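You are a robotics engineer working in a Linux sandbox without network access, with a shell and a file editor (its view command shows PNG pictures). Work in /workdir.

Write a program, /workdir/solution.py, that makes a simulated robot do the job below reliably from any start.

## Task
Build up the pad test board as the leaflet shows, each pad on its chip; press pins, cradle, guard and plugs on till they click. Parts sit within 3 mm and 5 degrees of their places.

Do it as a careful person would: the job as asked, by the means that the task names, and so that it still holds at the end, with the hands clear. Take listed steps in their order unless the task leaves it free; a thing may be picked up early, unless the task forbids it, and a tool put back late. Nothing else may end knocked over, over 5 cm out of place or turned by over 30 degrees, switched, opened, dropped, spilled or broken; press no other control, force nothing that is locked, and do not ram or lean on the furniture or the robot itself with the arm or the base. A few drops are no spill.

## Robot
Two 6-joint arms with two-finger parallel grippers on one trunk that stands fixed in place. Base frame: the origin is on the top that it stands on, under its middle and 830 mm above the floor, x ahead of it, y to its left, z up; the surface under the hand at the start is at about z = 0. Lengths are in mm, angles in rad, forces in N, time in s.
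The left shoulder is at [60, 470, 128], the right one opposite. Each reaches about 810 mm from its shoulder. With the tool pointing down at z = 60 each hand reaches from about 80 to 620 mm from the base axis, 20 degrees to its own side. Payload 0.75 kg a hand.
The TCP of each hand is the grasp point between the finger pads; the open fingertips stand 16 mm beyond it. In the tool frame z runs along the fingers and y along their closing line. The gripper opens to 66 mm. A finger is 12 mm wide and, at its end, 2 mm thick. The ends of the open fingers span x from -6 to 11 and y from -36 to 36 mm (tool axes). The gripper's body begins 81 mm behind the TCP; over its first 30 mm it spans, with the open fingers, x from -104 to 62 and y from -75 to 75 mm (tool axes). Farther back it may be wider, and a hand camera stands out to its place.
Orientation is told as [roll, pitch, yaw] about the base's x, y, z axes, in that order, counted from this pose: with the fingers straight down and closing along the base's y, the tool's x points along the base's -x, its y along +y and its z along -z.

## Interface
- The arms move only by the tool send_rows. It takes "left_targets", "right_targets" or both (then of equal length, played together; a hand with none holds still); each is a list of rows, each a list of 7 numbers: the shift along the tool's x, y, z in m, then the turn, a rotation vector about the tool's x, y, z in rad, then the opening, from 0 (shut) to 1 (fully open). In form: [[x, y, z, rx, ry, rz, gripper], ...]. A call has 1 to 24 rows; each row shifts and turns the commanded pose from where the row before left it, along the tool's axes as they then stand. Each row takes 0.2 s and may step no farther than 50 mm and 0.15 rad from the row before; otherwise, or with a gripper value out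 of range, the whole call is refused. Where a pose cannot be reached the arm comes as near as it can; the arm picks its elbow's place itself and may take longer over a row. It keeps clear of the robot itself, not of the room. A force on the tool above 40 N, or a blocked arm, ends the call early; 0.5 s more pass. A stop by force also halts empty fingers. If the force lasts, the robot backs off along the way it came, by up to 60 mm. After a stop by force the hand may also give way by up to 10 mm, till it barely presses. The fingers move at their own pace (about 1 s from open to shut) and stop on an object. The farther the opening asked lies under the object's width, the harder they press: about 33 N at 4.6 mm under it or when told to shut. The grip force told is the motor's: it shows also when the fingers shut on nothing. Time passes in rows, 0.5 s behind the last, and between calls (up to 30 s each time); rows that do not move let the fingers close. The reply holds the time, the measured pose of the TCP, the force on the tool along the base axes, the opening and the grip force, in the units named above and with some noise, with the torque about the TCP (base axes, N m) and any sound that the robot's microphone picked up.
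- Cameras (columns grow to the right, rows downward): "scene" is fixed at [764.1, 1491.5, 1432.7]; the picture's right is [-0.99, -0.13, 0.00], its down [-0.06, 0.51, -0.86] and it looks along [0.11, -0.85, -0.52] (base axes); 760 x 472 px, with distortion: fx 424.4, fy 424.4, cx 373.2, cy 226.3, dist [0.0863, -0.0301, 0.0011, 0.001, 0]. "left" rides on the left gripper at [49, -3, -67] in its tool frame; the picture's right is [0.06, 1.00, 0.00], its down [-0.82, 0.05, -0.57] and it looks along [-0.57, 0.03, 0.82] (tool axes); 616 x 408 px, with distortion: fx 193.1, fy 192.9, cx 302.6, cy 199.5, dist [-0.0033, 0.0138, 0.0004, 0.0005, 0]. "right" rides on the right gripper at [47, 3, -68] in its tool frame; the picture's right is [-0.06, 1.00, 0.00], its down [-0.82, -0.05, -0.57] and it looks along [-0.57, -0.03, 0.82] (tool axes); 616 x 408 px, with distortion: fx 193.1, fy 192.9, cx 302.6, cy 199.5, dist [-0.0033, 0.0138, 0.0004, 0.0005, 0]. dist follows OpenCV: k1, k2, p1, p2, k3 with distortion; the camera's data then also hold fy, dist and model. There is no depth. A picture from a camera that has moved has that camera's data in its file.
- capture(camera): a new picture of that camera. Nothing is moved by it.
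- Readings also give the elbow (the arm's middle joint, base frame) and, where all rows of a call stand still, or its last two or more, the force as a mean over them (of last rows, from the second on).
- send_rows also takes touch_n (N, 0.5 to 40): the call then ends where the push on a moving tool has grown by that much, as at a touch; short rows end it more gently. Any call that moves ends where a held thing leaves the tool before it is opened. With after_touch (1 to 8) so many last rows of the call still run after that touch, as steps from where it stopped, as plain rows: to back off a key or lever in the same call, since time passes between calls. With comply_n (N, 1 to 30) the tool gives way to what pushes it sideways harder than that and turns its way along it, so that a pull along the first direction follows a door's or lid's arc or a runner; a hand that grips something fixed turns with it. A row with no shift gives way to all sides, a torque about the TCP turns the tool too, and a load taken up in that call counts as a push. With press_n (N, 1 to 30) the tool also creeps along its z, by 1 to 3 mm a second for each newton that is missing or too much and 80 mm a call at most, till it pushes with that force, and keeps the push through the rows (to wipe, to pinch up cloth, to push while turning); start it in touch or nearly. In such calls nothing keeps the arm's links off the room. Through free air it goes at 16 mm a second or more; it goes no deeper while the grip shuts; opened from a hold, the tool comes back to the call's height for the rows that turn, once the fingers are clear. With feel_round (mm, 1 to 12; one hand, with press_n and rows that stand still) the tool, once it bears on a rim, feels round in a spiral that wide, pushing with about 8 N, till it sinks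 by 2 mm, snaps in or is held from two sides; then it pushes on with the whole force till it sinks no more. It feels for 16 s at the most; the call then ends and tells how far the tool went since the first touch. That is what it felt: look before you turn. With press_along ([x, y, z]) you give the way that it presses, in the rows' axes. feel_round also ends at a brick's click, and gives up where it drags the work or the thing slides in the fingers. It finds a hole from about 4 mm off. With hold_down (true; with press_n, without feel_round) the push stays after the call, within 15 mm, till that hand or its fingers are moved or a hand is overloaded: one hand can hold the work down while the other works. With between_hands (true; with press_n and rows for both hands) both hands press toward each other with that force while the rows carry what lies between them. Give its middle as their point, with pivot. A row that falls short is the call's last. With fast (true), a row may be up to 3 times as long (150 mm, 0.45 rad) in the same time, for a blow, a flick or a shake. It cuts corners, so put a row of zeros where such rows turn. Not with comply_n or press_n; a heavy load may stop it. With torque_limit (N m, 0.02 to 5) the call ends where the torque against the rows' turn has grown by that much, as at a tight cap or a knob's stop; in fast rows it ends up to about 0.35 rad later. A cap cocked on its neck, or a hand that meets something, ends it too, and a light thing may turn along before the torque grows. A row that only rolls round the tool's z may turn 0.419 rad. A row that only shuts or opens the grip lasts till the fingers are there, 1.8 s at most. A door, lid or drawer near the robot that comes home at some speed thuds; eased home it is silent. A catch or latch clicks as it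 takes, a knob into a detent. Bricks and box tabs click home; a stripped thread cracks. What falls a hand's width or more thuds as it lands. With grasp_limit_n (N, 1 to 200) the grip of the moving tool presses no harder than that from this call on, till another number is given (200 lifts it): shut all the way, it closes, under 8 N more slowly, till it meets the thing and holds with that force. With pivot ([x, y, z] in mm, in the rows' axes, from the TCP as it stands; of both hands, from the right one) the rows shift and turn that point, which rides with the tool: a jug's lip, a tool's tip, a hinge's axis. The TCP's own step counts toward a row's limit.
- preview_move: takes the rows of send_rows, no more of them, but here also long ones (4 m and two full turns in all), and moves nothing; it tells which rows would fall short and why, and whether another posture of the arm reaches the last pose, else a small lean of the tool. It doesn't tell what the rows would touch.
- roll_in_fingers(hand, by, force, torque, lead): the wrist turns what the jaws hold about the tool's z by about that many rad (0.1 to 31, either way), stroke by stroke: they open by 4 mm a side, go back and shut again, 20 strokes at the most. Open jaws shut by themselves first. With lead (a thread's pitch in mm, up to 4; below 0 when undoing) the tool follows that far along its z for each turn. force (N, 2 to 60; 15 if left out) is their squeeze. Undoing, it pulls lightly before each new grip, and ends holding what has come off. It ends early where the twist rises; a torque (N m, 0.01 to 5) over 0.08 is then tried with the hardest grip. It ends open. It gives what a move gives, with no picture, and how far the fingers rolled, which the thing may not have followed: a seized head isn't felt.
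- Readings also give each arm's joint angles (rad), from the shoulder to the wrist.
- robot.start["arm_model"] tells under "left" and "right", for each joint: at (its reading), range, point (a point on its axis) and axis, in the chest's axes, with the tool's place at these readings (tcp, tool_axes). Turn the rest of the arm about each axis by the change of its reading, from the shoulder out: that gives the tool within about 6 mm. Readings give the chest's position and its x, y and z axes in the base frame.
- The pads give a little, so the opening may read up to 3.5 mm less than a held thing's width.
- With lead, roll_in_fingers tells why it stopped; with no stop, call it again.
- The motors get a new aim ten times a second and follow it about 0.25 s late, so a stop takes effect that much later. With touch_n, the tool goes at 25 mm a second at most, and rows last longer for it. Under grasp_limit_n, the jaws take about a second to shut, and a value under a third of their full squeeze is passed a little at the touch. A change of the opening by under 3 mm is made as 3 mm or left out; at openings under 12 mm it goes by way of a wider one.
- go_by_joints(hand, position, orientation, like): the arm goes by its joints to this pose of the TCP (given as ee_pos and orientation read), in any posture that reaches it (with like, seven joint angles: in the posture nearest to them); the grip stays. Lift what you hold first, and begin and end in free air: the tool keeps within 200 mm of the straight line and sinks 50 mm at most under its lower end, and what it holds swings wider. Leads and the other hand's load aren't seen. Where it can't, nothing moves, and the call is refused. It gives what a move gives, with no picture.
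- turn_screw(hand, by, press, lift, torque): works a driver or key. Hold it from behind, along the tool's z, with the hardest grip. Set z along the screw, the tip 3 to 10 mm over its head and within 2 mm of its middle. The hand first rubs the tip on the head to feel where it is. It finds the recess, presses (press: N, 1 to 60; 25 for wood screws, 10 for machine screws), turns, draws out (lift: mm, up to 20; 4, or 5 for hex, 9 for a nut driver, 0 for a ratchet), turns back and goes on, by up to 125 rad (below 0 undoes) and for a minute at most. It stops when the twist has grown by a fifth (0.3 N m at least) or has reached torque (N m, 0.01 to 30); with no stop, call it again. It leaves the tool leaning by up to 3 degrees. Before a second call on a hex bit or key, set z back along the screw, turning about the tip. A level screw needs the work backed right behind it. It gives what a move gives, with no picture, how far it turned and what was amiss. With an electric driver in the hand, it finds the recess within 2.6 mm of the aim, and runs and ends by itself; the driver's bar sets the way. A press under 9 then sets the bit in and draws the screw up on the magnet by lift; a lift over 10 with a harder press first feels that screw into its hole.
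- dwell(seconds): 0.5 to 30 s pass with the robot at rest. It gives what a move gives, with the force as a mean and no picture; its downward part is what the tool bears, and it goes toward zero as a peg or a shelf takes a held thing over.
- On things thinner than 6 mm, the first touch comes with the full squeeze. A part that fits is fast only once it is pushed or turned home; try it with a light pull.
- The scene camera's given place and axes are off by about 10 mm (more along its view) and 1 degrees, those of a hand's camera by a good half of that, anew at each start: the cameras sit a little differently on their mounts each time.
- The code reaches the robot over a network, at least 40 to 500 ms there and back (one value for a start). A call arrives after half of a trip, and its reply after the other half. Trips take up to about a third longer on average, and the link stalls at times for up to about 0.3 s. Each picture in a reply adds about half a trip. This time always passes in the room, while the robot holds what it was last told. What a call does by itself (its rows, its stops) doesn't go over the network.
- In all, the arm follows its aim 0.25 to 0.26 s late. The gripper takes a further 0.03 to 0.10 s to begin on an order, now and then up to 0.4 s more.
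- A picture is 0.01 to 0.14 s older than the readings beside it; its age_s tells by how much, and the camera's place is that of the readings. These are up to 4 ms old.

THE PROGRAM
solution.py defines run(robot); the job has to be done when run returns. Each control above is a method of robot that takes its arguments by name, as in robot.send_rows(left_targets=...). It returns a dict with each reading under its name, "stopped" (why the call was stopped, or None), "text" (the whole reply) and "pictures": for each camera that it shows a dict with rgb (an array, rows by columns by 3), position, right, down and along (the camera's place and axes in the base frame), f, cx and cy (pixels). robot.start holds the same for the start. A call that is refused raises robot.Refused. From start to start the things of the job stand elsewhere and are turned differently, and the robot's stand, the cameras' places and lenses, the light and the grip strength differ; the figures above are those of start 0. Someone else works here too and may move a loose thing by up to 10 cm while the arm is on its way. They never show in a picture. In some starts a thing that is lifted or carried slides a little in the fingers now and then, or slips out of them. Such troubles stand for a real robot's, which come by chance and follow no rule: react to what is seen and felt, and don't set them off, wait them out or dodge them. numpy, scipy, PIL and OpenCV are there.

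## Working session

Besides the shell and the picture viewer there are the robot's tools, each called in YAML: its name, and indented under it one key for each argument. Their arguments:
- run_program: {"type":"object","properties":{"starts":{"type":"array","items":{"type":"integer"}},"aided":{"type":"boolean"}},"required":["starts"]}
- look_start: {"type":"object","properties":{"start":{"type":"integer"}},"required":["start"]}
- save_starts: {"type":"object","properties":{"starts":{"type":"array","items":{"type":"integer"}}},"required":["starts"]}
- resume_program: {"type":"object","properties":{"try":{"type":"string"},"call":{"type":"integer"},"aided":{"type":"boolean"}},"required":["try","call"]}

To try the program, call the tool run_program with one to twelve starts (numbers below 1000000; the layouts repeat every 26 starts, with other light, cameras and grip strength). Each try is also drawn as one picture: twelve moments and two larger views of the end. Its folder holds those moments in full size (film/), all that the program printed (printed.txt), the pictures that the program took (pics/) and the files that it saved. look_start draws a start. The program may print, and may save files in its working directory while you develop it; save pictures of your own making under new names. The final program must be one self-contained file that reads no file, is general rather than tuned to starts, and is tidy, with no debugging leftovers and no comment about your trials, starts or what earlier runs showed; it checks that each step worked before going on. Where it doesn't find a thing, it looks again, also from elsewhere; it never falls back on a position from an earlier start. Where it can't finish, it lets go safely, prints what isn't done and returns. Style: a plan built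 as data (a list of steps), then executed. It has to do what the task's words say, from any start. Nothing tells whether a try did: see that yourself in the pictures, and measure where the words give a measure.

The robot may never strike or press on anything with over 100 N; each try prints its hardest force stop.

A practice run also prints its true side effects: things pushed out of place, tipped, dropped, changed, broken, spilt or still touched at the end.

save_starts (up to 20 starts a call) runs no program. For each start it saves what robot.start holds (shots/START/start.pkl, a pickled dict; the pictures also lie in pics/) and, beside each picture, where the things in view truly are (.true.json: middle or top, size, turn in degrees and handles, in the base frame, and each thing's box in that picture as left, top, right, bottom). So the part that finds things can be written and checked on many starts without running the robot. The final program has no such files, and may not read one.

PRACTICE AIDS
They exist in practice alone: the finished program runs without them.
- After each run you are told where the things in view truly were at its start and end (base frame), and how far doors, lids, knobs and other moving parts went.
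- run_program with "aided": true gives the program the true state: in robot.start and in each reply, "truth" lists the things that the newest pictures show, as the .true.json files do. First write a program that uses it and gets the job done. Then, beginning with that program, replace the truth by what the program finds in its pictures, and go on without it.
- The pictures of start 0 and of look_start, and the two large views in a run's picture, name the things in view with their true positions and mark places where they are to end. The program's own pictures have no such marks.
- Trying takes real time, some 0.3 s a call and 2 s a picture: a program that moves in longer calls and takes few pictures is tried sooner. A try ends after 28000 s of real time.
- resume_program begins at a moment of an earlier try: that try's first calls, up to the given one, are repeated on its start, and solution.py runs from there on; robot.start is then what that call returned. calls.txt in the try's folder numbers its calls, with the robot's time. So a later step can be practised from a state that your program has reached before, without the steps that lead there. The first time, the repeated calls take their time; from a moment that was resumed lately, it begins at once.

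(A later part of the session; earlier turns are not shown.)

```bash
cd /workdir && cat src/e_qkinds.py src/f_arm.py src/g_calib.py src/h_bench.py
```

```text
FINGERTIP = np.array([3.5, 0, 16.4])
Hold = namedtuple("Hold", "pose cost final")


def solids(*boxes):
    """Boxes that a hand must stay out of, each as x, y, length, width, bottom, top."""
    return np.array([[(x - l / 2, y - w / 2, low), (x + l / 2, y + w / 2, high)] for x, y, l, w, low, high in boxes])


def box_holds(top, floors):
    """Ways to hold a block by its sides, the fingertips reaching down to one of the floors."""
    holds = []
    for rank, floor in enumerate(floors):
        for tilt in np.array([0, 8, -8, 16, -16, 24, -24, 32, -32, 40, -40, 48, -48]) * DEG:
            rotation, middle = DOWNWARD @ turn("y", tilt)[:3, :3], (floor + top) / 2
            tip = middle * UP + rotation[:, 2] * (middle - floor - 4.9 * abs(np.sin(tilt))) / np.cos(tilt)
            holds.append(Hold(pose(rotation, tip - rotation @ FINGERTIP), 2 * tilt ** 2 + 0.5 * rank, True))
    return holds


def rod_holds(head):
    """Ways to hold a rod by its head, from along its axis to square to it and beyond.

    Only those that leave its tip on the camera's side are good for putting it in."""
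    holds = []
    for tilt in (0, 15, 30, 40, 45, 50, 55, 60, 70, 83, 90, 97, 110, 120, 130):
        for signed in {tilt, -tilt}:
            rotation = DOWNWARD @ turn("y", signed * DEG)[:3, :3]
            tip = head * UP + rotation[:, 2] * (3.5 if tilt > 20 else 5)
            holds.append(Hold(pose(rotation, tip - rotation @ FINGERTIP), 0, signed <= 0))
    return holds


class Kind:
    """What all things of one sort share.

    levels are the heights of its plainest edges as it lies; paint is a word or a range of hues with their least
    saturation; turns tells how many turns about its upright leave it the same."""

    def __init__(self, name, draw, size, bulk=None, levels=(), paint=None, turns=1, width=0, holds=()):
        self.name, self.size, self.levels, self.paint = name, np.array(size), levels, paint
        self.width, self.holds, self.middle, self.round = width, holds, size[2] / 2 * UP, turns > 4
        self.solids = solids(*(bulk or [(0, 0, size[0], size[1], 0, size[2])]))
        self.turns = np.array([turn("z", 2 * np.pi * k / turns) for k in range(turns)])
        girth = np.sqrt(max(size))
        self.shape, self.sketch = draw(girth / 5), draw(girth / 2.2)
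        self.squeeze, self.holes, self.ground = 200, (), 8
        self.rests, self.rise, self.spots, self.foils = [np.eye(4)], 0, [[self.middle]], []
        self.head = (size[2] - 8) * UP if self.round else self.middle
        self.skin = np.vstack([lattice(*((a, b, int((b - a) / girth) + 2) for a, b in box.T)) for box in self.solids[:9]])


def pad_kind(name, thickness, paint):
    kind = Kind(name, lambda pitch: pad_shape(pitch, thickness), (24, 24, thickness),
                levels=[14], paint=paint, turns=4, width=24, holds=box_holds(thickness, [0.3 * thickness]))
    kind.rests, kind.rise, kind.squeeze = [np.eye(4), shift(z=8)], 2, 15
    return kind


def plug_kind(name, paint):
    kind = Kind(name, lambda pitch: plug_shape(pitch, "light" if paint == "white" else None), (13, 13, 32),
                [(0, 0, 12, 12, 10, 32), (0, 0, 3.8, 3.8, 0, 10)],
                levels=[6], paint=paint, turns=24, width=12.6, holds=rod_holds(23))
    kind.spots = [np.outer((15, 21, 27), UP)]
    if paint == "white":
        kind.foils = [[apply(about, (9, 0, 9)) for about in kind.turns[::3]]]
    kind.rests = [shift(z=6.4) @ turn("y", 90 * DEG) @ shift(z=-21), shift(z=32) @ turn("y", np.pi)]
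    return kind


BOARD = Kind("board", board_shape, (200, 116, 44), levels=[20], bulk=[
    (0, 0, 200, 116, 0, 19.6), (-36, 12, 26, 26, 0, 25.6), (0, 12, 26, 26, 0, 27.6), (36, 12, 26, 26, 0, 23.6),
    (-66, 12, 10, 46, 0, 31), (66, 12, 10, 46, 0, 31), (-74, 12, 6, 6, 0, 44), (74, 12, 6, 6, 0, 44),
    (-40, -39, 15, 15, 0, 31.7), (0, -39, 15, 15, 0, 31.7), (40, -39, 15, 15, 0, 31.7)])
SINK_TRAY = Kind("heat sink tray", lambda pitch: tray_shape(pitch, 230, 180, (-75, -25, 25, 75)), (230, 220, 26),
                 [(0, 88, 180, 22, 0, 26), *((x, -65, 20, 20, 0, 15) for x in (-65, 0, 65))],
                 levels=[6, 24])
FAN_TRAY = Kind("fan tray", lambda pitch: tray_shape(pitch, 260, 140, (-55, 0, 55)), (260, 220, 26),
                [(0, 88, 140, 22, 0, 26)], levels=[6, 24])
BOARD.ground = 19.6
SINK_TRAY.holes = [(x, 88, 11) for x in (-75, -25, 25, 75)]
FAN_TRAY.holes = [(x, 88, 16.3) for x in (-55, 0, 55)]
LEAFLET = Kind("leaflet", leaflet_shape, (420, 193, 265), levels=[6, 264], bulk=[(0, 0, 430, 203, 0, 10)] + [
    (0, 6.4 * step - 12, 430, 178 - 12.8 * step, 0, 22.2 * (step + 1)) for step in range(12)])
SIGN = Kind("sign", sign_shape, (200, 90, 110), [(0, 0, 220, 110, 0, 60), (0, 0, 220, 65, 0, 120)],
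            levels=[6, 110], paint=(20, 62, 0.4), turns=2)
POST = Kind("camera post", Shape, (100, 100, 800), [(0, 0, 100, 100, 0, 140), (0, 0, 80, 80, 0, 800)])

FOOT = Kind("robot's foot", Shape, (260, 260, 14), [(0, 0, 270, 130, 0, 20), (0, 0, 130, 270, 0, 20), (0, 0, 220, 220, 0, 20)])

BLUE_PAD = pad_kind("blue pad", 6, (178, 225, 0.2))
PINK_PAD = pad_kind("pink pad", 4, (-55, 15, 0.12))
YELLOW_PAD = pad_kind("yellow pad", 8, (36, 66, 0.25))
SINK = Kind("heat sink", sink_shape, (164, 56, 30), [(0, 0, 164, 56, 0, 6), (0, 0, 90, 50, 0, 30)],
            levels=[6, 28], turns=2, width=50, holds=box_holds(30, [9, 16]))
PIN = Kind("pin", pin_shape, (14, 14, 42), [(0, 0, 13, 13, 30, 42), (0, 0, 9, 9, 15, 30), (0, 0, 3.6, 3.6, 0, 15)],
           levels=[6], paint="black", turns=24, width=13, holds=rod_holds(36))
PIN.rests = [shift(z=5.6) @ turn("y", 83 * DEG) @ shift(z=-26), shift(z=42) @ turn("y", np.pi)]
PIN.spots, PIN.foils = [np.outer((5, 8, 11, 16), UP), np.outer((33, 36, 39), UP)], [np.outer(range(19, 28), UP)]
CRADLE = Kind("cradle", cradle_shape, (97, 57, 23),
              levels=[21], paint=(185, 230, 0.25), turns=2, width=57, holds=box_holds(23, [4, 11]))
CRADLE.spots = [lattice((-45, 45, 3), (-25, 25, 2), (23, 23, 1))]
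FAN = Kind("fan", fan_shape, (40, 40, 20), levels=[21], paint="black", turns=4, width=40, holds=box_holds(20, [10]))
FAN.spots, FAN.foils = ([lattice((-far, far, 2), (-far, far, 2), (20, 20, 1))] for far in (16, 3))
GUARD = Kind("guard", guard_shape, (92, 48, 15),
             levels=[14], turns=2, width=48, holds=box_holds(15, [3.5, 8.5]))
RED_PLUG = plug_kind("red plug", (-18, 10, 0.35))
WHITE_PLUG = plug_kind("white plug", "white")
ORANGE_PLUG = plug_kind("orange plug", (17, 62, 0.35))


# ---------------------------------------------------------------- arm control

OPEN = 66.0
STIFFNESS = np.array([160, 220, 250, 55, 115, 15]) * 1000
# How far a small step of each joint may miss (rad) when it goes on the way it went, and when it turns back.
SCATTER_ON = np.array([0.3, 0.7, 0.5, 1.2, 0.9, 1.5]) / 1000
SCATTER_BACK = np.array([0.6, 4.0, 1.5, 2.0, 1.5, 2.5]) / 1000


def play(q):
    """How far each joint's aim has to lead it before its friction lets it move."""
    lean = max(np.sin(q[1]), -0.4)
    return np.array([2.5, 16.5 + 12 * lean, 5 - 2 * lean, 2, 2.8, 3]) / 1000


def sag(q):
    """Where each joint's aim lies from the joint when it just bears the arm's weight."""
    return np.array([0, -15 - 23 * max(np.sin(q[1]), -0.4), -9, 0, 0, 0]) / 1000


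class Arm:
    """One arm: what it reads, what its motors aim at, and how both differ from the truth."""

    def __init__(self, robot, name):
        self.robot, self.name = robot, name
        self.told = Linkage(robot.start["arm_model"][name], robot.start["chest position"])
        self.link, self.width, self.load, self.clicks = copy.copy(self.told), OPEN, None, 0
        self.mount = inverse(self.read(robot.start)) @ camera_pose(robot.start["pictures"][name])
        self.lens, self.aim, self.strain = self.mount, self.q + sag(self.q), np.zeros(6)

    def read(self, reply):
        orientation = Rotation.from_euler("xyz", reply[self.name + "_orientation"]).as_matrix()
        tool = pose(orientation @ DOWNWARD, reply[self.name + "_ee_pos"])
        self.q = self.told.solve(tool)[0]
        self.opening = reply[self.name + "_opening"]
        self.force = np.array(reply[self.name + "_ft_force"])
        self.reply = reply
        self.clicks += "snap" in reply["text"] or "click" in reply["text"]
        heard(self, reply)  #D
        return tool

    @property
    def tool(self):
        return self.link.forward(self.q)

    @property
    def lead(self):
        """How far each joint's aim lies ahead of it, against friction or against what the tool touches."""
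        return self.aim - self.q - sag(self.q)

    def send(self, aims, rest=1, **options):
        """Take the motors' aim through these joint angles, then rest; False if it was cut short."""
        steps = []
        for aim in aims:
            for count in itertools.count(1):
                poses = self.told.forward(np.linspace(self.aim, aim, count + 1))
                moves = np.array([to_twist(inverse(a) @ b) for a, b in zip(poses, poses[1:])])
                if norm(moves[:, :3], axis=1).max() < 48 and norm(moves[:, 3:], axis=1).max() < 0.145:
                    break
            steps.extend(moves)
            self.aim = aim
        rows = [[*(step[:3] / 1000).tolist(), *step[3:].tolist(), float(self.width / OPEN)]
                for step in steps + [np.zeros(6)] * rest]
        for first in range(0, len(rows), 24):
            self.read(self.robot.send_rows(**{self.name + "_targets": rows[first:first + 24]}, **options))
            if self.reply["stopped"] or "out of reach" in self.reply["text"]:
                self.aim = self.q + (0 if self.reply["stopped"] else sag(self.q))
                return False
        return True

    def follow(self, path, rest=1, **options):
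        """Go through joint angles, leading each joint by its play."""
        path, lead, aims = np.vstack([self.q, path]), self.lead, []
        for before, after in zip(path, path[1:]):
            lead = np.where(np.abs(after - before) > 3e-4, np.sign(after - before) * play(after), 0.6 * lead)
            aims.append(after + sag(after) + lead)
        if not self.send(aims, rest, **options):
            return False
        if np.abs(path[-1] - path[0]).max() > 0.1:
            self.aim = self.q + sag(self.q) + 0.7 * lead
        return True

    def line(self, target, pace=25.0):
        """Move the tool straight to a pose, by pace mm a row."""
        return self.follow(self.link.solve(between(self.tool, target, pace))[0])

    def error(self, target, point):
        """How far a point of the tool lies from its place at the target pose."""
        return apply(self.tool, point) - apply(target, point)

    def creep(self, target, point, span, leeway=0, push=None):
        """One small step that is likeliest to bring a point of the tool, and what lies span mm beside it, to its
        place at the target pose, give or take leeway mm. Joints that would only add scatter stay.

        With push, the point also leans down with that force; without, it is taken to move freely."""
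        levers, axes = self.link.levers(self.q, apply(self.tool, point))
        tolerance = spread(np.array((0.15, 0.15, 0.3)) + leeway, (0.6, 0.6, 0.15 / span / DEG))
        matrix = np.hstack([levers, axes]).T / tolerance[:, None]
        error = np.r_[-self.error(target, point), to_twist(target @ inverse(self.tool))[3:]] / tolerance
        used = np.array(list(itertools.product((0, 1), repeat=6)))
        steps = np.linalg.pinv(matrix * used[:, None]) @ error
        scatter = used * np.where(steps * self.lead > 0, SCATTER_ON, SCATTER_BACK) * norm(matrix, axis=0)
        step = steps[(np.square(steps @ matrix.T - error) + np.square(scatter)).sum(1).argmin()]
        moving, limit = np.abs(step) > 3e-4, play(self.q)
        lead = np.where(moving, np.sign(step) * limit, 0.6 * np.clip(self.lead - self.strain, -limit, limit))
        self.strain = -(push or 0) * levers[:, 2] / STIFFNESS
        if not self.send([self.q + 0.9 * step + sag(self.q) + lead + self.strain]):
            return False
        if push is None:
            self.aim = self.aim + 0.5 * moving * (lead - self.lead)
        return True

    def settle(self, target, point, span=8, across=0.3, tries=9):
        """Glide down to a pose in ever shorter steps, till a point of the tool is within across mm of its place."""
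        for _ in range(tries):
            error, rotation = self.error(target, point), to_twist(target @ inverse(self.tool))[3:]
            trace(self, "settle", error, rotation / DEG, 1000 * self.lead, self.force)  #D
            if abs(error[2]) < max(across, 0.8) and np.hypot(norm(error[:2]), span * rotation[2]) < across:
                return True
            height = max(error[2] / 2 - 1, 0)
            if self.force[2] > 15 or not self.creep(shift(z=height) @ target, point, span, 0.2 * height):
                break
        return False

    def lower(self, target, point, force, until, span=8, stride=2.0):
        """Go straight down till a point of the tool is until mm above its place at the target pose, till something
        clicks, or till it leans with that force on what holds it up; gives the height that is left."""
        clicks, push, height = self.clicks, max(self.force[2] - 12, 0), self.error(target, point)[2]
        for _ in range(40):
            if height < until + 0.3 or self.clicks > clicks or self.force[2] > force or push > force + 6:
                break
            before, down = height, min(stride, height - until + 0.5)
            moved = self.creep(shift(z=height - down) @ target, point, span, push=push)
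            height = self.error(target, point)[2]
            trace(self, "lower", self.error(target, point), to_twist(target @ inverse(self.tool))[3:] / DEG, push, self.force)  #D
            push = max(push + 3.5 * np.clip(1 - 1.5 * (before - height) / down, -1, 1), 0)
            if not moved:
                break
        return height

    def relax(self):
        """Stop leaning on what lies under the tool."""
        if self.force[2] > 8:
            upward = np.sign(self.link.levers(self.q, self.tool[:3, 3])[0][:, 2]) * (0, 1, 1, 0, 1, 0)
            self.send(np.linspace(self.aim, self.q + sag(self.q) + 0.3 * upward * play(self.q), 3)[1:])
        self.strain = np.zeros(6)

    def grip(self, width, **options):
        self.width = np.clip(width, 0, OPEN)
        return self.send([], **options)

    def look(self):
        self.read(self.robot.dwell(seconds=0.5))
        picture = self.robot.capture(camera=self.name)["pictures"][self.name]
        return Shot(picture, self, self.told.solve(camera_pose(picture) @ inverse(self.mount))[0])


# ---------------------------------------------------------------- calibration

def whitening(information, millimetres, degrees):
    """The matrix that scales a fit's error to unit noise, with an allowance for the model's flaws."""
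    covariance = np.linalg.inv(information / 2 + 1e-9 * np.eye(6))
    return np.linalg.cholesky(np.linalg.inv(covariance + np.diag(spread(millimetres, degrees) ** 2))).T


def find_lens(arm, shots):
    """Place the camera on its hand from pictures of the fingers; True if they fit."""
    rng, arm.lens = np.random.default_rng(0), arm.mount
    views = []
    for shot in shots:
        view = copy.copy(shot)
        view.camera, view.free = np.eye(4), np.ones_like(shot.free)
        view.only = finger_shape(shot.opening)
        views.append(view)
    nominal, sigma = inverse(arm.mount), spread(8, 0.6)
    best = Fit(nominal, 0, 0, None)
    for attempt in range(300):
        start = nominal @ shift(*rng.normal(size=3) * min(attempt, 7))
        fit = fit_shape(views, None, nominal, sigma, (10, 7, 4, 2.5, 1.5), start)
        best = max(best, fit, key=lambda f: f.score)
        if best.score > 0.85 and attempt > 5:
            break
    arm.lens = inverse(best.pose)
    arm.lens_fit = (arm.lens, whitening(best.information, 0.1, 0.05))
    return best.score > 0.6


def adjust(arms, sightings):
    """Set the arms' offsets, and the places of the things sighted, so that all sightings agree."""
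    things = list(dict.fromkeys(thing for _, thing, _, _ in sightings))
    places = np.array([(*thing.pose[:2, 3], heading(thing.pose)) for thing in things])
    sigma = np.r_[[1.2] * 3, [3.5 * DEG] * 6, spread(8, 0.6), spread((4, 4, 2), (0.5, 0.5, 0.1))]
    sigma = np.r_[np.tile(sigma, len(arms)), np.tile((60, 60, 0.3), len(things))]
    groups = [[np.array(column) for column in zip(*(
        (shot.q, things.index(thing), seen, weight) for shot, thing, seen, weight in sightings if shot.arm is arm))]
        for arm in arms]

    def errors(x):
        result = [x / sigma]
        own, moves = np.split(x, [-3 * len(things)])
        for thing, (px, py, yaw) in zip(things, places + moves.reshape(-1, 3)):
            thing.pose = flat(px, py, 0, yaw)
        poses = np.array([thing.pose for thing in things])
        for arm, group, values in zip(arms, groups, own.reshape(len(arms), -1)):
            arm.link.tip, arm.link.offsets = values[:3], values[3:9]
            arm.lens = arm.mount @ from_twist(values[9:15])
            arm.link.stand = arm.told.stand @ from_twist(values[15:])
            result.append(arm.lens_fit[1] @ to_twist(arm.lens @ inverse(arm.lens_fit[0])))
            if group:
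                q, index, seen, weight = group
                miss = np.linalg.inv(arm.link.forward(q) @ arm.lens @ seen) @ poses[index]
                result.append(np.einsum("nij,nj->ni", weight, to_twist(miss)).ravel())
        return np.concatenate(result)

    start = [np.r_[arm.link.tip, arm.link.offsets, to_twist(inverse(arm.mount) @ arm.lens),
                   to_twist(inverse(arm.told.stand) @ arm.link.stand)] for arm in arms]
    errors(least_squares(errors, np.concatenate([*start, 0 * places.ravel()]), loss="soft_l1", f_scale=2,
                         x_scale=sigma, ftol=1e-5).x)


def best_fit(shots, kind, guesses, sigma, rng, tries, reach=8, enough=0.75):
    """The best fit from repeated searches around the guesses."""
    fits = []
    for _ in range(tries):
        for guess in guesses:
            start = seek(shots, kind.sketch, guess, sigma, rng, reach)
            start = seek(shots, kind.sketch, start, sigma / 3, rng, reach // 2)
            fits.append(fit_shape(shots, kind.shape, guess, 2 * sigma, (2.5, 2, 1.5), start))
        best = max(fits, key=lambda fit: fit.score * fit.count ** 0.2)
        if best.score > enough:
            break
    return best


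def sight(shot, thing, guesses, doubt, rng):
    """A sighting of a thing in one picture, for adjust; None if the thing doesn't show well."""
    fit = best_fit([shot], thing.kind, guesses, spread(doubt, doubt / 4), rng, int(doubt / 2), 4 + doubt, 0.65)
    if fit.score > 0.55 and fit.count > 0.3 * len(thing.kind.shape.points):
        return shot, thing, inverse(shot.camera) @ fit.pose, whitening(fit.information, 0.5, 0.25)


def green_patches(shot):
    """Poses of the board that would explain a green patch of its size in the picture."""
    green = np.uint8(colour_match((105, 175, 0.2), shot.smooth) * shot.free > 0.5)
    guesses = []
    for contour in cv2.findContours(cv2.morphologyEx(green, cv2.MORPH_CLOSE, np.ones((5, 5))),
                                    cv2.RETR_EXTERNAL, cv2.CHAIN_APPROX_SIMPLE)[0]:
        rays, eye = shot.rays(contour[:, 0]) @ shot.camera[:3, :3].T, shot.camera[:3, 3]
        if cv2.contourArea(contour) < 300 or unit(rays)[:, 2].max() > -0.3:
            continue
        middle, sides, angle = cv2.minAreaRect(np.float32(eye[:2] + rays[:, :2] * (19.6 - eye[2]) / rays[:, 2:]))
        if 145 < max(sides) < 225 and 75 < min(sides) < 130:
            guesses += [flat(*middle, 0, (angle + 90 * (sides[1] > sides[0]) + half) * DEG) for half in (0, 180)]
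    return guesses


# ---------------------------------------------------------------- keeping clear

REACH = 598.0
LOWEST = np.array([-2.0, -1.6, 0.3, -2.4, 0.25, -2.98])
HIGHEST = np.array([2.0, 1.17, 2.75, 2.4, 2.15, 2.98])


def hand_points(opening):
    """Points on the skin of the gripper, in the tool's frame, and the room that each needs."""
    parts = [lattice((-30, 32, 4), (-75, 75, 9), (-110, -81, 2)),
             lattice((32, 62, 3), (-13, 13, 3), (-95, -66, 3)),
             lattice((-108, -40, 4), (-25, 25, 3), (-150, -100, 3))]
    levels = (-80, -52, -27, -10, 16.4)
    for z in (16.4, 13, 9, 4, -3, -10, -18, -27, -39, -52, -66):
        back, front, thickness = (np.interp(z, levels, values) for values in (
            (-28, -28, -17, -11, -1.4), (32, 32, 21, 13.6, 8.4), (24, 24, 24, 13.7, 2)))
        layer = lattice((back, front, 3 if z > 0 else 5), (opening / 2, opening / 2 + thickness, 2), (z, z, 1))
        parts += [layer, layer * (1, -1, 1)]
    points = np.vstack(parts)
    return points, 0.05 * norm((points - FINGERTIP) * (1, 0, 1), axis=1)


def arm_balls(link, q):
    """Centres and radii of balls that enclose the arm, up to the gripper's motor."""
    elbow, wrist, tool, axes = link.chain(q)
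    shoulder, tcp, across = link.stand[:3, 3], tool[..., :3, 3], axes[..., 1, :]
    centres = [shoulder + (elbow - shoulder) * share + side * across
               for share in np.linspace(0.4, 1, 9) for side in (-20, 20)]
    centres += [elbow + (wrist - elbow) * share for share in np.linspace(0.08, 1, 12)]
    centres += [wrist + (tcp - wrist) * share for share in (0.18, 0.36)]
    return np.stack(centres, -2), np.r_[[28] * 18, 42, 38, [32] * 8, 42, 45, 48, 45]


def within_reach(q, distance):
    return (distance < REACH) & (q > LOWEST).all(-1) & (q < HIGHEST).all(-1)


def at_height(link, q, height):
    """The same postures with the tool at another height, drawn in where the reach ends."""
    tool = link.forward(q)
    tool[..., 2, 3] = height
    wrist = tool[..., :3, 3] - tool[..., :3, :3] @ (link.hand + link.tip) - link.stand[:3, 3]
    allowed = np.sqrt(np.maximum(REACH ** 2 - wrist[..., 2] ** 2, 1e4))
    tool[..., :2, 3] -= wrist[..., :2] * np.maximum(1 - allowed / norm(wrist[..., :2], axis=-1), 0)[..., None]
    return np.clip(q + wrap(link.solve(tool)[0] - q), np.minimum(q, LOWEST), np.maximum(q, HIGHEST))


class Thing:
    def __init__(self, kind, where):
        self.kind, self.pose, self.seat = kind, where, None

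    @property
    def centre(self):
        return apply(self.pose, self.kind.middle)


def gaps(solids, where, points, margins):
    """For each set of points (n, k, 3): its least distance from the boxes, up to 60 mm."""
    low, high = solids[:, 0].min(0), solids[:, 1].max(0)
    squares = np.square(points - apply(where, (low + high) / 2)).sum(-1)
    rows, columns = np.nonzero(squares < np.square(norm(high - low) / 2 + margins + 60))
    local = apply(inverse(where), points[rows, columns])[:, None]
    outside = np.maximum(solids[:, 0] - local, local - solids[:, 1])
    distance = norm(np.maximum(outside, 0), axis=2) + np.minimum(outside.max(2), 0)
    least = np.full(len(points), 60.0)
    np.minimum.at(least, rows, distance.min(1) - margins[columns])
    return least


class Bench:
    """All that is known to stand on the bench, and ways for an arm to pass it."""

    def __init__(self, arms):
        self.arms, self.things = arms, []

    def of(self, *kinds):
        return [thing for thing in self.things if thing.kind in kinds]

    def other(self, arm):
        return self.arms[arm is self.arms[0]]

    def nearest_arm(self, point):
        return min(self.arms, key=lambda arm: norm(arm.link.stand[:3, 3] - point))

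    def on_top(self, points):
        """Which points lie among the things that stand on the top, and so on the top itself."""
        corners = np.vstack([apply(thing.pose, thing.kind.size * lattice((-0.5, 0.5, 2), (-0.5, 0.5, 2), (0, 0, 1)))
                             for thing in self.of(FOOT, BOARD, SINK_TRAY, FAN_TRAY)])
        return Delaunay(corners[:, :2]).find_simplex(points[..., :2]) >= 0

    def level(self, points, margin=0):
        """The height of the ground (bare top, tray or board) under each point."""
        height = np.zeros(points.shape[:-1])
        for thing in self.of(SINK_TRAY, FAN_TRAY, BOARD):
            over = np.abs(apply(inverse(thing.pose), points)) < thing.kind.size / 2 + margin
            height[over[..., :2].all(-1)] = thing.kind.ground
        return height

    def room(self, arm, q, opening, but=()):
        """For each posture (rows) the gap to the ground, the robot itself and each thing (columns)."""
        q = np.atleast_2d(q)
        skin, margins = hand_points(opening)
        if arm.load:
            load = apply(arm.load.pose, arm.load.kind.skin)
            skin, margins = np.vstack([skin, load]), np.r_[margins, np.zeros(len(load))]
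        tool = arm.link.forward(q)
        balls, radii = arm_balls(arm.link, q)
        points = np.concatenate([skin @ np.swapaxes(tool[:, :3, :3], 1, 2) + tool[:, None, :3, 3], balls], 1)
        margins = np.r_[margins, radii]
        other = self.other(arm)
        balls, radii = arm_balls(other.link, other.q)
        balls = np.vstack([balls[::3], other.link.stand[:3, 3] - 50 * UP, apply(other.tool, (0, 0, -70))])
        radii = np.r_[radii[::3] + 35, 110, 110][:, None]
        obstacles = [(np.stack([balls - radii, balls + radii], 1), np.eye(4))]
        obstacles += [(thing.kind.solids, thing.pose) for thing in self.things if thing not in but]
        room = np.transpose([(points[..., 2] - self.level(points, 2) - margins).min(1)]
                            + [gaps(*obstacle, points, margins) for obstacle in obstacles])
        hand = points[:, :len(skin)] - arm.link.stand[:3, 3] * (1, 1, 0)
        turret = np.maximum(norm(hand[..., :2], axis=2) - np.where(hand[..., 2] < 110, 122, 98), hand[..., 2] - 245)
        room[:, 1] = np.minimum(room[:, 1], turret.min(1))
        return room

    def route(self, arm, goal, but=()):
        """Joint angles to goal that keep a gap above all that lies on the way; None if there are none."""
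        link, opening = arm.link, max(arm.opening, arm.width)
        tucked = [np.r_[end[0], -0.3, 1.9, 0, 1.5, end[5]] for end in (arm.q, goal)]
        tall = [False, True] + [thing.kind.size[2] > 100 for thing in self.things if thing not in but]
        best = None
        for corners in ([arm.q, goal], [arm.q, *tucked, goal]):
            legs = []
            for start, end in zip(corners, corners[1:]):
                length = np.abs((end - start) * (550, 550, 450, 250, 250, 170)).max()
                legs.append(np.linspace(start, end, int(length / 20) + 2))
            flat_way = np.vstack(legs)
            ends = link.forward(flat_way[[0, -1]])[:, 2, 3]
            gap = np.where(tall, 6, np.clip(4 * len(flat_way), 8, 20 if arm.load else 45))
            height, tight = np.full(len(flat_way), ends.min()), np.arange(len(flat_way))
            while len(tight) and height.max() < 430:
                postures = at_height(link, flat_way[tight], height[tight])
                lack = (gap - self.room(arm, postures, opening, but)).max(1)
                tight = tight[lack > 0]
                height[tight] += lack[lack > 0] + 4
            if len(tight):
                continue
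            height[[0, -1]] = np.maximum(height[[0, -1]], ends)
            index = np.arange(len(height))
            height = (height - 20 * np.maximum(np.abs(index[:, None] - index) - 1, 0)).max(1)
            rise = np.linspace(ends[0], height[0], int((height[0] - ends[0]) / 20) + 2)[1:-1]
            fall = np.linspace(height[-1], ends[1], int((height[-1] - ends[1]) / 15) + 2)[1:-1]
            way = at_height(link, flat_way[np.r_[0 * rise, index, 0 * fall - 1].astype(int)], np.r_[rise, height, fall])
            room = self.room(arm, way, opening, but)
            if (room > np.minimum(room[[0, -1]].min(0), gap / 2) - 2).all():
                if best is None or height.max() < best[0] - 80:
                    best = height.max(), np.vstack([way, goal])
                if height.max() < ends.max() + 120:
                    break

    def views(self, arm, point, distance, rng, lean=45, but=()):
        """Free postures that show the point from about that distance, and how steeply each looks."""
        angles = rng.uniform((-180, -lean, -lean / 2), (180, lean / 2, lean / 2), (300, 3))
        tools = np.tile(np.eye(4), (len(angles), 1, 1))
        tools[:, :3, :3] = Rotation.from_euler("ZYX", angles, degrees=True).as_matrix() @ DOWNWARD
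        sights = distance * tools[:, :3, :3] @ unit(np.array([-0.12, 0, 1]))
        tools[:, :3, 3] = point - sights - tools[:, :3, :3] @ arm.lens[:3, 3]
        q, reach = arm.link.solve(tools)
        good = np.flatnonzero(within_reach(q, reach + 10))
        if len(good):
            good = good[self.room(arm, q[good], OPEN).min(1) > 15]
        lines = point - sights[:, None] * np.linspace(0.2, 1, 25)[:, None]
        for thing in self.things:
            if len(good) and thing not in but:
                good = good[gaps(thing.kind.solids, thing.pose, lines[good], np.zeros(25)) > 10]
        return q[good], -sights[good, 2] / distance
```

```bash
cd /workdir && cat src/i_plan.py src/j_scene.py src/k_grasp.py src/l_moves.py
```

```text
# ---------------------------------------------------------------- plan views

class PlanView:
    """Many pictures laid over each other, as if seen from straight above."""

    def __init__(self, shots, low, high, step, bench):
        self.shots, self.low, self.step, self.layers = shots, np.array(low, float), step, {}
        self.screens = [thing for thing in bench.things if thing.kind in (LEAFLET, SIGN)]
        x, y = (np.arange(self.low[k] + 3.5 * step, high[k] + 4 * step, 8 * step) for k in (0, 1))
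        self.ground = np.stack([*np.meshgrid(x, y), np.zeros((len(y), len(x)))], -1)
        self.ground[..., 2] = ndimage.uniform_filter(bench.level(self.ground), 2)

    def layer(self, height):
        """The colours and the edges (doubled direction times clearness) of what lies that high over the ground."""
        if height not in self.layers:
            total = np.zeros((*np.multiply(self.ground.shape[:2], 8), 6), np.float32)
            for shot in self.shots:
                self._add(total, shot, self.ground + height * UP)
            total[..., :5] /= total[..., 5:] + 1e-4
            self.layers[height] = total[..., :3], total[..., 3:5]
        return self.layers[height]

    def _add(self, total, shot, knots):
        pixels, sight = shot.project(knots), shot.camera[:3, 3] - knots
        distance = norm(sight, axis=-1)
        seen = shot.shows(pixels) & (sight[..., 2] > 0.45 * distance)
        for thing in self.screens:
            back = inverse(thing.pose)
            seen[seen] &= ~thing.kind.shape.hides(apply(back, shot.camera[:3, 3]), apply(back, knots[seen]), -12)
        if not seen.any():
            return
        rows, columns = (slice(k.min(), k.max() + 1) for k in np.nonzero(seen))
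        weight = (seen * (sight[..., 2] / distance) ** 4 * (300 / distance) ** 2)[rows, columns]
        grid = cv2.resize(pixels[rows, columns].astype(np.float32), None, fx=8, fy=8)
        weight = np.maximum(2 * cv2.resize(np.float32(weight > 0), None, fx=8, fy=8) - 1, 0) * cv2.resize(
            np.float32(weight), None, fx=8, fy=8)
        weight *= cv2.remap(np.uint8(shot.free), grid, None, cv2.INTER_NEAREST)
        colour = cv2.remap(shot.smooth, grid, None, cv2.INTER_LINEAR, borderMode=cv2.BORDER_REPLICATE)
        dx, dy = (cv2.Sobel(colour, -1, k, 1 - k, scale=1 / 8) for k in (1, 0))
        mean = np.full((1, 3), 1 / 3)
        xx, yy, xy = (cv2.transform(product, mean) for product in (dx * dx, dy * dy, dx * dy))
        clear = weight / (xx + yy + np.square(0.04 * (cv2.transform(colour, mean) + 25)))
        total[8 * rows.start:8 * rows.stop, 8 * columns.start:8 * columns.stop] += np.dstack(
            [colour * weight[..., None], (xx - yy) * clear, 2 * xy * clear, weight])

    def footprint(self, solids, where, image, low):
        """Paint the boxes of a thing at this pose into a plan image whose corner lies at low."""
        for box in solids:
            corners = apply(where, lattice(*((a, b, 2) for a, b in box.T)))[:, :2]
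            cells = cv2.convexHull(np.rint((corners - low) / self.step * 16).astype(np.int32))
            cv2.fillConvexPoly(image, cells, 1, shift=4)
        return image

    def search(self, kind, rest, taken):
        """Scores and poses at which a thing that lies as rest tells would explain the edges and colours."""
        points, tangents = kind.shape.outline(apply(inverse(rest), 5000 * UP))
        points, tangents = apply(rest, points), tangents @ rest[:3, :3].T
        points, tangents = (each[np.abs(tangents[:, 2]) < 0.6] for each in (points, tangents))
        upright_rod = kind.round and abs(rest[2, 2]) > 0.9
        heights = np.array([28] if upright_rod else kind.levels)
        levels = heights[np.abs(points[:, 2:] - heights).argmin(1)]
        radius = int((norm(points[:, :2], axis=1).max() + 14) / self.step)
        sweep = 0 if upright_rod else 2 * np.pi / (1 if kind.round else len(kind.turns))
        colour = self.layer(heights[0])[0]
        covered, blank = np.zeros(colour.shape[:2], np.float32), np.zeros((2 * radius + 1,) * 2, np.float32)
        for thing in taken:
            tall = thing.kind.solids[:, 1, 2] > thing.kind.ground + 6.5 + kind.rise
            self.footprint(thing.kind.solids[tall], thing.pose, covered, self.low)
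        if kind.paint:
            black = kind.paint == "black"
            match = cv2.dilate(colour_match(kind.paint, colour), self.disc(3.5 * black))
            near, far = self.disc(8 if black else 3), self.disc(12 if black else 8)
        down, across = np.indices(blank.shape) - radius
        found = []
        for yaw in np.linspace(0, sweep, int(sweep * radius / 3) + 1, endpoint=False):
            cells = np.rint(apply(turn("z", yaw), points)[:, 1::-1] / self.step).astype(int) + radius
            doubled = 2 * (np.arctan2(tangents[:, 1], tangents[:, 0]) + yaw) + np.pi
            score = 0
            for level in heights:
                for channel, wave in enumerate((np.cos, np.sin)):
                    kernel = blank.copy()
                    np.add.at(kernel, tuple(cells[levels == level].T), wave(doubled[levels == level]) / len(points))
                    score = score + correlate(self.layer(level)[1][..., channel], kernel)
            if kind.paint:
                inside = self.footprint(kind.solids, turn("z", yaw) @ rest, blank.copy(), -radius * self.step)
                around = cv2.dilate(inside, far) - cv2.dilate(inside, near)
                left = down * np.cos(yaw) > across * np.sin(yaw)
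                own, *sides = (correlate(match, area / area.sum()) for area in (inside, around * left, around * ~left))
                score *= np.sqrt(np.clip(own - np.maximum(*sides) + 0.15, 0, 1))
            peaks = np.argwhere((score == cv2.dilate(score, np.ones((5, 5)))) & (score > 0.05) & (covered == 0))
            for row, column in peaks[np.argsort(-score[tuple(peaks.T)])[:12]]:
                x, y = self.low + self.step * np.array([column, row])
                found.append((score[row, column], flat(x, y, self.ground[row // 8, column // 8, 2], yaw) @ rest))
        return found

    def clutter(self, kind, where):
        """The share of sharp edges on the ground that a thing at this pose would cover; glare has none."""
        edges = norm(self.layer(0)[1], axis=2)
        sharp = cv2.morphologyEx(edges, cv2.MORPH_TOPHAT, np.ones((5, 5))) > 0.35
        under = self.footprint(kind.solids, where, 0 * edges, self.low) > 0
        return np.mean(sharp[under]) if under.any() else 1.0

    def disc(self, radius):
        return cv2.getStructuringElement(cv2.MORPH_ELLIPSE, (int(2 * radius / self.step) | 1,) * 2)

    def suggest(self, kind, taken, count, apart, lever=0):
        """The best scores and poses for a kind that differ by more than apart mm, at lever mm from the middle."""
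        found = [each for rest in kind.rests for each in self.search(kind, rest, taken)]
        return distinct(found, kind.middle + lever * np.vstack([np.eye(3), -np.eye(3)]), apart, count)


def distinct(found, points, apart, count):
    """The best of the scored poses that carry the points to different places."""
    kept, places = [], np.zeros((0, len(points), 3))
    for score, where in sorted(found, key=lambda pair: -pair[0]):
        place = apply(where, points)
        if len(kept) < count and (norm(places - place, axis=2).max(1) > apart).all():
            kept, places = kept + [(score, where)], np.vstack([places, [place]])
    return kept


def correlate(image, kernel):
    return cv2.filter2D(image, -1, kernel, borderType=cv2.BORDER_CONSTANT)


def colour_match(paint, colour):
    """How well colours (rows, columns, rgb) suit a paint; a step of 1 is a clear difference."""
    hue, saturation, value = np.moveaxis(cv2.cvtColor(np.float32(colour), cv2.COLOR_RGB2HSV), -1, 0)
    if paint == "black":
        return 2 * np.log(120 / (value + 8))
    if paint == "white":
        return 3 * np.log(value + 8) - 6 * np.maximum(saturation - 0.15, 0)
    first, last, least = paint
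    astray = np.abs(wrap((hue - (first + last) / 2) * DEG)) / DEG - (last - first) / 2
    washed_out = (least < 0.15) * 0.4 * ramp(np.min(colour, -1), 235, 250)
    return np.float32(np.maximum(ramp(astray, 8, 0) * ramp(saturation, least / 2, least), washed_out))


# ---------------------------------------------------------------- finding things

class Setback(Exception):
    """Something went wrong; its text tells what."""


WORKSPACE = np.array([(-80, -620), (900, 620)])


def paper_share(shots, where):
    """How much of the leaflet's sheet, if it stood there, is brighter than most of each picture."""
    spots = lattice((-190, 190, 7), (0.1, 0.9, 5))
    spots = apply(where, np.c_[spots[:, 0], 153 * spots[:, 1] - 96, 262 * spots[:, 1] + 2])
    bright = []
    for shot in shots:
        pixels = shot.project(spots)
        values = shot.sample(shot.smooth, pixels).mean(1)[shot.shows(pixels)]
        bright.extend(values > np.median(shot.smooth[::8, ::8].mean(2)[shot.free[::8, ::8]]))
    return np.mean(bright or 0)


def paint_seen(shots, kind, where):
    """How well the pictures show a part's paint at each group of its spots, and not at its foils."""
    def level(points):
        values = [colour_match(kind.paint, shot.sample(shot.smooth, pixels)[None])[0][shot.shows(pixels)]
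                  for shot in shots for pixels in [shot.project(apply(where, points))]]
        return np.concatenate(values).mean() if any(map(len, values)) else np.nan

    if not kind.paint:
        return 1.0
    return np.nan_to_num(np.min([level(group) for group in kind.spots]) - sum(map(level, kind.foils)))


class Scene(Bench):
    """The bench, and what the pictures tell about the things on it."""

    def __init__(self, arms):
        super().__init__(arms)
        self.rng = np.random.default_rng(0)
        self.things = [Thing(POST, np.eye(4))] + [Thing(FOOT, shift(*arm.told.stand[:2, 3])) for arm in arms]
        self.board, self.assembly, self.mounted = None, copy.copy(BOARD), []
        self.leaflet_home, self.last_seen, self.overview = None, None, []

    def loose(self, kind):
        return [thing for thing in self.of(kind) if thing not in self.mounted]

    def taken(self, point, but=()):
        """Whether a known part fills this point."""
        return any(gaps(thing.kind.solids, thing.pose, point[None, None], np.zeros(1))[0] < 1
                   for thing in self.things if thing.kind.holds and thing not in but)

    def rack_places(self, kind):
        """The poses in which rods of a kind stand in their rack."""
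        trays = self.of(SINK_TRAY if kind is PIN else FAN_TRAY) if kind.round else []
        return [tray.pose @ shift(*hole) for tray in trays for hole in tray.kind.holes]

    def place_board(self, where):
        self.board.pose = where
        for thing in self.mounted:
            thing.pose = where @ thing.seat

    def add_mounted(self, thing, seat):
        thing.seat, kind, whole = seat, thing.kind, self.assembly
        self.mounted.append(thing)
        self.place_board(self.board.pose)
        whole.shape = whole.shape.joined(kind.shape, seat[:3, 3], not kind.round)
        whole.sketch = whole.sketch.joined(kind.sketch, seat[:3, 3], not kind.round)

    def screen(self, shots, *but):
        """Tell the pictures which things stand in the view."""
        for shot in shots:
            shot.blockers = [(thing.kind.shape, thing.pose) for thing in self.things if thing not in but]
        return shots

    def find_board(self, shots):
        """Find the board in pictures whose cameras are only roughly known; True if both arms saw it."""
        board = Thing(BOARD, None)
        sightings = [sight(shot, board, guesses, 14, self.rng) for shot in shots if (guesses := green_patches(shot))]
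        sightings = [each for each in sightings if each]
        if not sightings:
            return False
        poses = np.array([shot.camera @ seen for shot, _, seen, _ in sightings])
        agree = (norm(poses[:, None, :2, 3] - poses[:, :2, 3], axis=2) < 130) & (poses[:, :2, 0] @ poses[:, :2, 0].T > 0.8)
        board.pose = poses[agree.sum(1).argmax()]
        sightings = [each for each, good in zip(sightings, agree[agree.sum(1).argmax()]) if good]
        self.things = [thing for thing in self.things if thing is not self.board] + [board]
        self.board = board
        adjust(self.arms, sightings)
        return len({shot.arm for shot, _, _, _ in sightings}) == len(self.arms)

    def calibrate(self, shots, doubts):
        """Refine the arms' models on the board and the trays, which lie within doubt mm of where they seem."""
        for doubt in doubts:
            for shot in shots:
                shot.refresh()
            sightings = [sight(self.screen([shot], thing)[0], thing, [thing.pose], doubt, self.rng)
                         for thing in self.of(BOARD, SINK_TRAY, FAN_TRAY) for shot in shots
                         if self.share_seen(shot, thing) > 0.4]
            if any(sightings):
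                adjust(self.arms, [each for each in sightings if each])
                self.place_board(self.board.pose)
        for shot in shots:
            shot.refresh()

    def share_seen(self, shot, thing):
        """How much of a thing's outline the picture shows from near enough."""
        line = shot.camera[:3, 3] - thing.centre
        if norm(line) > 650 or line[2] < 0.45 * norm(line):
            return 0
        whole = thing.kind.sketch.outline(apply(inverse(thing.pose), shot.camera[:3, 3]))[0]
        return len(self.screen([shot], thing)[0].outline(thing.kind.sketch, thing.pose)[0]) / len(whole)

    def find_furniture(self, shots):
        """Find the leaflet, the signs and the trays."""
        self.things = self.of(POST, FOOT, BOARD)
        wide = PlanView(shots, (-250, -780), (920, 780), 5, self)
        self.things += [Thing(SIGN, where) for score, where in wide.suggest(SIGN, (), 1, 0) if score > 0.25]
        self.pick_out(shots, wide, LEAFLET, 14)
        close = PlanView(shots, *WORKSPACE, 3.5, self)
        for kind in (SINK_TRAY, FAN_TRAY):
            self.pick_out(shots, close, kind, 4)

    def pick_out(self, shots, plan, kind, count):
        """Add the likeliest of the places for a large thing that stands on the top."""
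        sigma, candidates = spread((15, 12, 0.01), (0.01, 0.01, 3)), []
        self.screen(shots)
        for score, where in plan.suggest(kind, (), count, 30):
            if all(norm(where[:2, 3] - thing.pose[:2, 3]) > 130 for thing in self.things):
                for slide in (0, -25, 25):
                    fit = fit_shape(shots, kind.sketch, where @ shift(slide), sigma, (10, 7, 5, 3))
                    paper = paper_share(shots, fit.pose) - 0.7 if kind is LEAFLET else 0
                    candidates.append((fit.score * min(1, fit.count / 100) + score + paper / 2, fit.pose))
        score, where = max(candidates, key=lambda pair: pair[0], default=(0, None))
        if score > 0.55:
            self.things.append(Thing(kind, where))

    def leanings(self, kind, guess, eye):
        """Poses of a lying rod that look like the guess from eye, with either end on or off a tray."""
        if not kind.round or abs(guess[2, 2]) > 0.9:
            return [guess]
        ends = apply(guess, [(0, 0, 0), (0, 0, kind.size[2] - 7)])
        poses = []
        for rise in ((0, 0), (10, -3)):
            tip, head = ends + (eye - ends) * (rise / (eye - ends)[:, 2])[:, None]
            axis = unit(head - tip)
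            across = unit(np.cross(axis, -UP))
            poses.append(pose(np.c_[np.cross(across, axis), across, axis], head - axis * (kind.size[2] - 7)))
        return poses

    def merit(self, shots, kind, fit):
        """How sure it is, from 0 to 1, that a loose part lies where the fit puts it."""
        points = apply(fit.pose, kind.skin)
        afloat = abs((points[:, 2] - self.level(points)).min()) - 4 * kind.rise
        afloat *= not any(gaps(thing.kind.solids, thing.pose, points[None], 0 * points[:, 0])[0] < 3 for thing in self.mounted)
        framed = max(shot.shows(shot.project(points)).mean() for shot in shots)
        return (fit.score * min(1, fit.count / 30) * ramp(afloat, 30, 5) * ramp(framed, 0.4, 0.85)
                * ramp(paint_seen(shots, kind, fit.pose), -0.2, 0.33))

    def recognise(self, shots, kind, around, reach, but=()):
        """The merits and poses, best first, of the parts of a kind that close pictures show around a place."""
        others = [thing for thing in self.things if thing not in but]
        reach += max(kind.size) / 2 + 8
        plan = PlanView(self.screen(shots, *but), around[:2] - reach, around[:2] + reach, 1 + max(kind.size) / 120, self)
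        eye = np.mean([shot.camera[:3, 3] for shot in shots], 0)
        sigma = spread(4, (14, 14, 0.01) if kind.round else 5)
        guesses = [guess for _, guess in plan.suggest(kind, others, 10 if kind.round else 3, 9, 15)]
        guesses += [where for where in self.rack_places(kind) if norm(where[:2, 3] - around[:2]) < reach]
        guesses += [thing.pose for thing in but]
        fits = [best_fit(shots, kind, self.leanings(kind, guess, eye), sigma, self.rng, 1 if kind.round else 2, 12)
                for guess in guesses]
        return distinct([(self.merit(shots, kind, fit), fit.pose) for fit in fits], [kind.head], 0.8 * kind.width, 4)


# ---------------------------------------------------------------- choosing grasps

Move = namedtuple("Move", "cost arm hold opening pick goal")


def upright(kind, where):
    """The same pose, with a lying rod rolled so that its y axis is level."""
    axis = where[:3, 2]
    if not kind.round or abs(axis[2]) > 0.95:
        return where
    across = unit(np.cross(UP, axis))
    return pose(np.c_[np.cross(across, axis), across, axis], where[:3, 3])


def reach_costs(bench, arm, kind, where, holds, openings, but, slack=2, near=None):
    """For each hold of a thing at this pose: the cost of the best way to take it, its joint angles and opening.

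    slack is how far the hand may seem to cut into things; near is a posture to stay close to."""
    lying = kind.round and abs(where[2, 2]) < 0.95
    tools = upright(kind, where) @ (kind.turns[::12] if lying else kind.turns) @ np.array(holds)[:, None]
    q, reach = arm.link.solve(tools)
    cost = (np.square(ramp(np.minimum(q - LOWEST, HIGHEST - q), 0.3, 0)).sum(-1) + ramp(reach, 560, REACH)
            + 0.1 * np.square(q[..., 3]) + 0.02 * np.square(q[..., 5]) + (1 + tools[..., 2, 2]))
    cost += 0 if near is None else 2 * ramp(np.abs(q - near).max(-1), 0.2, 0.6)
    cost[~(within_reach(q, reach) & (tools[..., 2, 2] < -0.45 + 0.05 * (slack - 2)))] = np.inf
    cost = cost[..., None] + 0.6 * np.arange(len(openings))
    index = np.nonzero(np.isfinite(cost[..., 0]))
    for rank, opening in enumerate(openings if len(index[0]) else []):
        room = np.minimum(*(bench.room(arm, each, opening, but) for each in (
            q[index], at_height(arm.link, q[index], tools[index][:, 2, 3] + 20))))
        room[:, 0] += 2.5
        cost[(*index, rank)] += np.where(room.min(1) < -slack, np.inf, 2 * np.square(np.maximum(1 - room / 3, 0)).sum(1))
    rows = np.arange(len(cost))
    turns, ranks = np.unravel_index(cost.reshape(len(cost), -1).argmin(1), cost.shape[1:])
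    return cost[rows, turns, ranks], q[rows, turns], np.array(openings)[ranks]


def pick_costs(bench, arm, thing, where, near=None):
    kind = thing.kind
    openings = [min(kind.width + extra, OPEN) for extra in (12, 6)]
    cost, q, opening = reach_costs(bench, arm, kind, where, [hold.pose for hold in kind.holds], openings, [thing], near=near)
    return cost + [hold.cost for hold in kind.holds], q, opening


def place_costs(bench, arm, thing, where, wanted):
    kind, costs = thing.kind, np.full(len(wanted), np.inf)
    if np.any(wanted):
        holds = [hold.pose for hold, want in zip(kind.holds, wanted) if want]
        costs[wanted] = reach_costs(bench, arm, kind, where, holds, [kind.width + 6], [thing])[0]
    return costs


def cheapest(arm, thing, picks, places, goal):
    total = picks[0] + places
    k = total.argmin()
    return Move(total[k], arm, thing.kind.holds[k], picks[2][k], picks[1][k], goal)


def free_spots(scene, thing, count):
    """Poses in which a thing could lie well clear of all others."""
    kind = thing.kind
    points = np.c_[scene.rng.uniform((60, -420), (760, 420), (1500, 2)), np.zeros(1500)]
    around = points[:, None] + lattice((-1, 1, 3), (-1, 1, 3), (0, 0, 1)) * (max(kind.size) / 2 + 12)
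    levels = scene.level(around)
    good = (np.ptp(levels, axis=1) == 0) & (norm(points[:, :2] - scene.board.pose[:2, 3], axis=1) < 330)
    good &= scene.on_top(around).all(1)
    for other in scene.things:
        if other is not thing:
            good &= gaps(other.kind.solids, other.pose, around, np.zeros(9)) > 22
    return [flat(*point[:2], level, scene.rng.uniform(-np.pi, np.pi)) @ kind.rests[0]
            for point, level in list(zip(points[good], levels[good, 0]))[:count]]


def choose_move(scene, thing, seat, planned=None):
    """The best way to bring a thing to its seat, or else to a spot from where that is easy."""
    arms, detour = [planned.arm] if planned else scene.arms, 3.0
    final = np.array([hold.final for hold in thing.kind.holds])
    picks = {arm: pick_costs(scene, arm, thing, thing.pose, planned and planned.pick) for arm in arms}
    seats = {arm: place_costs(scene, arm, thing, seat, final) for arm in scene.arms}
    best = min((cheapest(arm, thing, picks[arm], seats[arm], seat) for arm in arms), key=lambda move: move.cost)
    arms = [arm for arm in arms if picks[arm][0].min() + 2 * detour < best.cost]
    spots = [planned.goal] if planned and planned.goal is not seat else []
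    for spot in spots + free_spots(scene, thing, 10 if spots else 60) if arms else []:
        onward = min((pick_costs(scene, arm, thing, spot)[0] + seats[arm]).min() for arm in scene.arms)
        for arm in arms if onward + detour < best.cost else []:
            move = cheapest(arm, thing, picks[arm], place_costs(scene, arm, thing, spot, np.isfinite(picks[arm][0])), spot)
            if move.cost + onward / 2 + detour < best.cost:
                best = move._replace(cost=move.cost + onward / 2 + detour)
    return best


# ---------------------------------------------------------------- moving and looking

# Where a hand overlooks the bench: azimuth toward the middle, distance from the shoulder, height, lean and roll.
LOOKOUTS = [(-5, 300, 320, 5, 20), (40, 270, 330, 0, -30), (90, 250, 330, 0, -20), (72, 440, 310, 5, 30),
            (58, 500, 310, 20, -10), (40, 440, 310, 5, -40), (35, 570, 310, 35, 0), (18, 480, 310, 15, 40),
            (10, 570, 310, 35, -10), (-5, 450, 310, 10, -30)]
OUTER_LOOKOUTS = [(-5, 450, 310, 10, -30), (-40, 430, 320, 10, 0), (-65, 330, 340, 0, 30), (-95, 330, 340, 0, 0)]


def lookout(arm, azimuth, distance, height, lean, roll):
    side = arm.link.side
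    above = shift(*arm.told.stand[:2, 3]) @ turn("z", side * azimuth * DEG) @ shift(distance, 0, height)
    return arm.link.solve(above @ turn("y", -lean * DEG) @ turn("z", side * roll * DEG) @ pose(DOWNWARD))[0]


def sweep(arm, q):
    """Swing to a posture at its height, above everything on the bench."""
    way = np.linspace(arm.q, q, int(np.abs(q - arm.q).max() / 0.1) + 3)[1:]
    if not arm.follow(at_height(arm.link, way, arm.link.forward(q)[2, 3])):
        raise Setback(f"the {arm.name} arm met something")


def go(scene, arm, q, but=()):
    """Take an arm, with what it holds, to a posture along a free way."""
    way = scene.route(arm, q, but)
    if way is None:
        raise Setback(f"the {arm.name} arm has no free way")
    if not arm.follow(way):
        raise Setback(f"the {arm.name} arm was stopped: {arm.reply['stopped']}")


def park(scene, arm):
    home = lookout(arm, *LOOKOUTS[0])
    if np.abs(arm.q - home).max() > 0.15:
        go(scene, arm, home)


def make_way(scene, arm):
    park(scene, scene.other(arm))


def look_at(scene, arm, point, distance, but=(), anyhow=False):
    """A picture of a point, from steeply above and near to where the arm is unless anyhow is set."""
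    for extra, lean in ((0, 30), (0, 50), (60, 60), (140, 65)):
        q, steepness = scene.views(arm, point, distance + extra, scene.rng, lean + 20 * anyhow, but)
        for k in np.argsort(0.1 * np.abs(q - arm.q).max(1) - steepness if not anyhow else 0 * steepness)[:3]:
            if scene.route(arm, q[k]) is not None:
                go(scene, arm, q[k])
                return [arm.look()]
    return []


def look_aside(scene, arm, by=45):
    """A picture from beside the place where the arm is."""
    for step in ((0, by, 0), (0, -by, 0), (by, 0, -10), (-by, 0, -10), (0, by, -30), (0, -by, -30)):
        q, reach = arm.link.solve(arm.tool @ shift(*step))
        if within_reach(q, reach) and np.abs(q - arm.q).max() < 0.6 and scene.room(arm, q, arm.opening).min() > 8:
            arm.follow([q])
            return [arm.look()]
    return []
```

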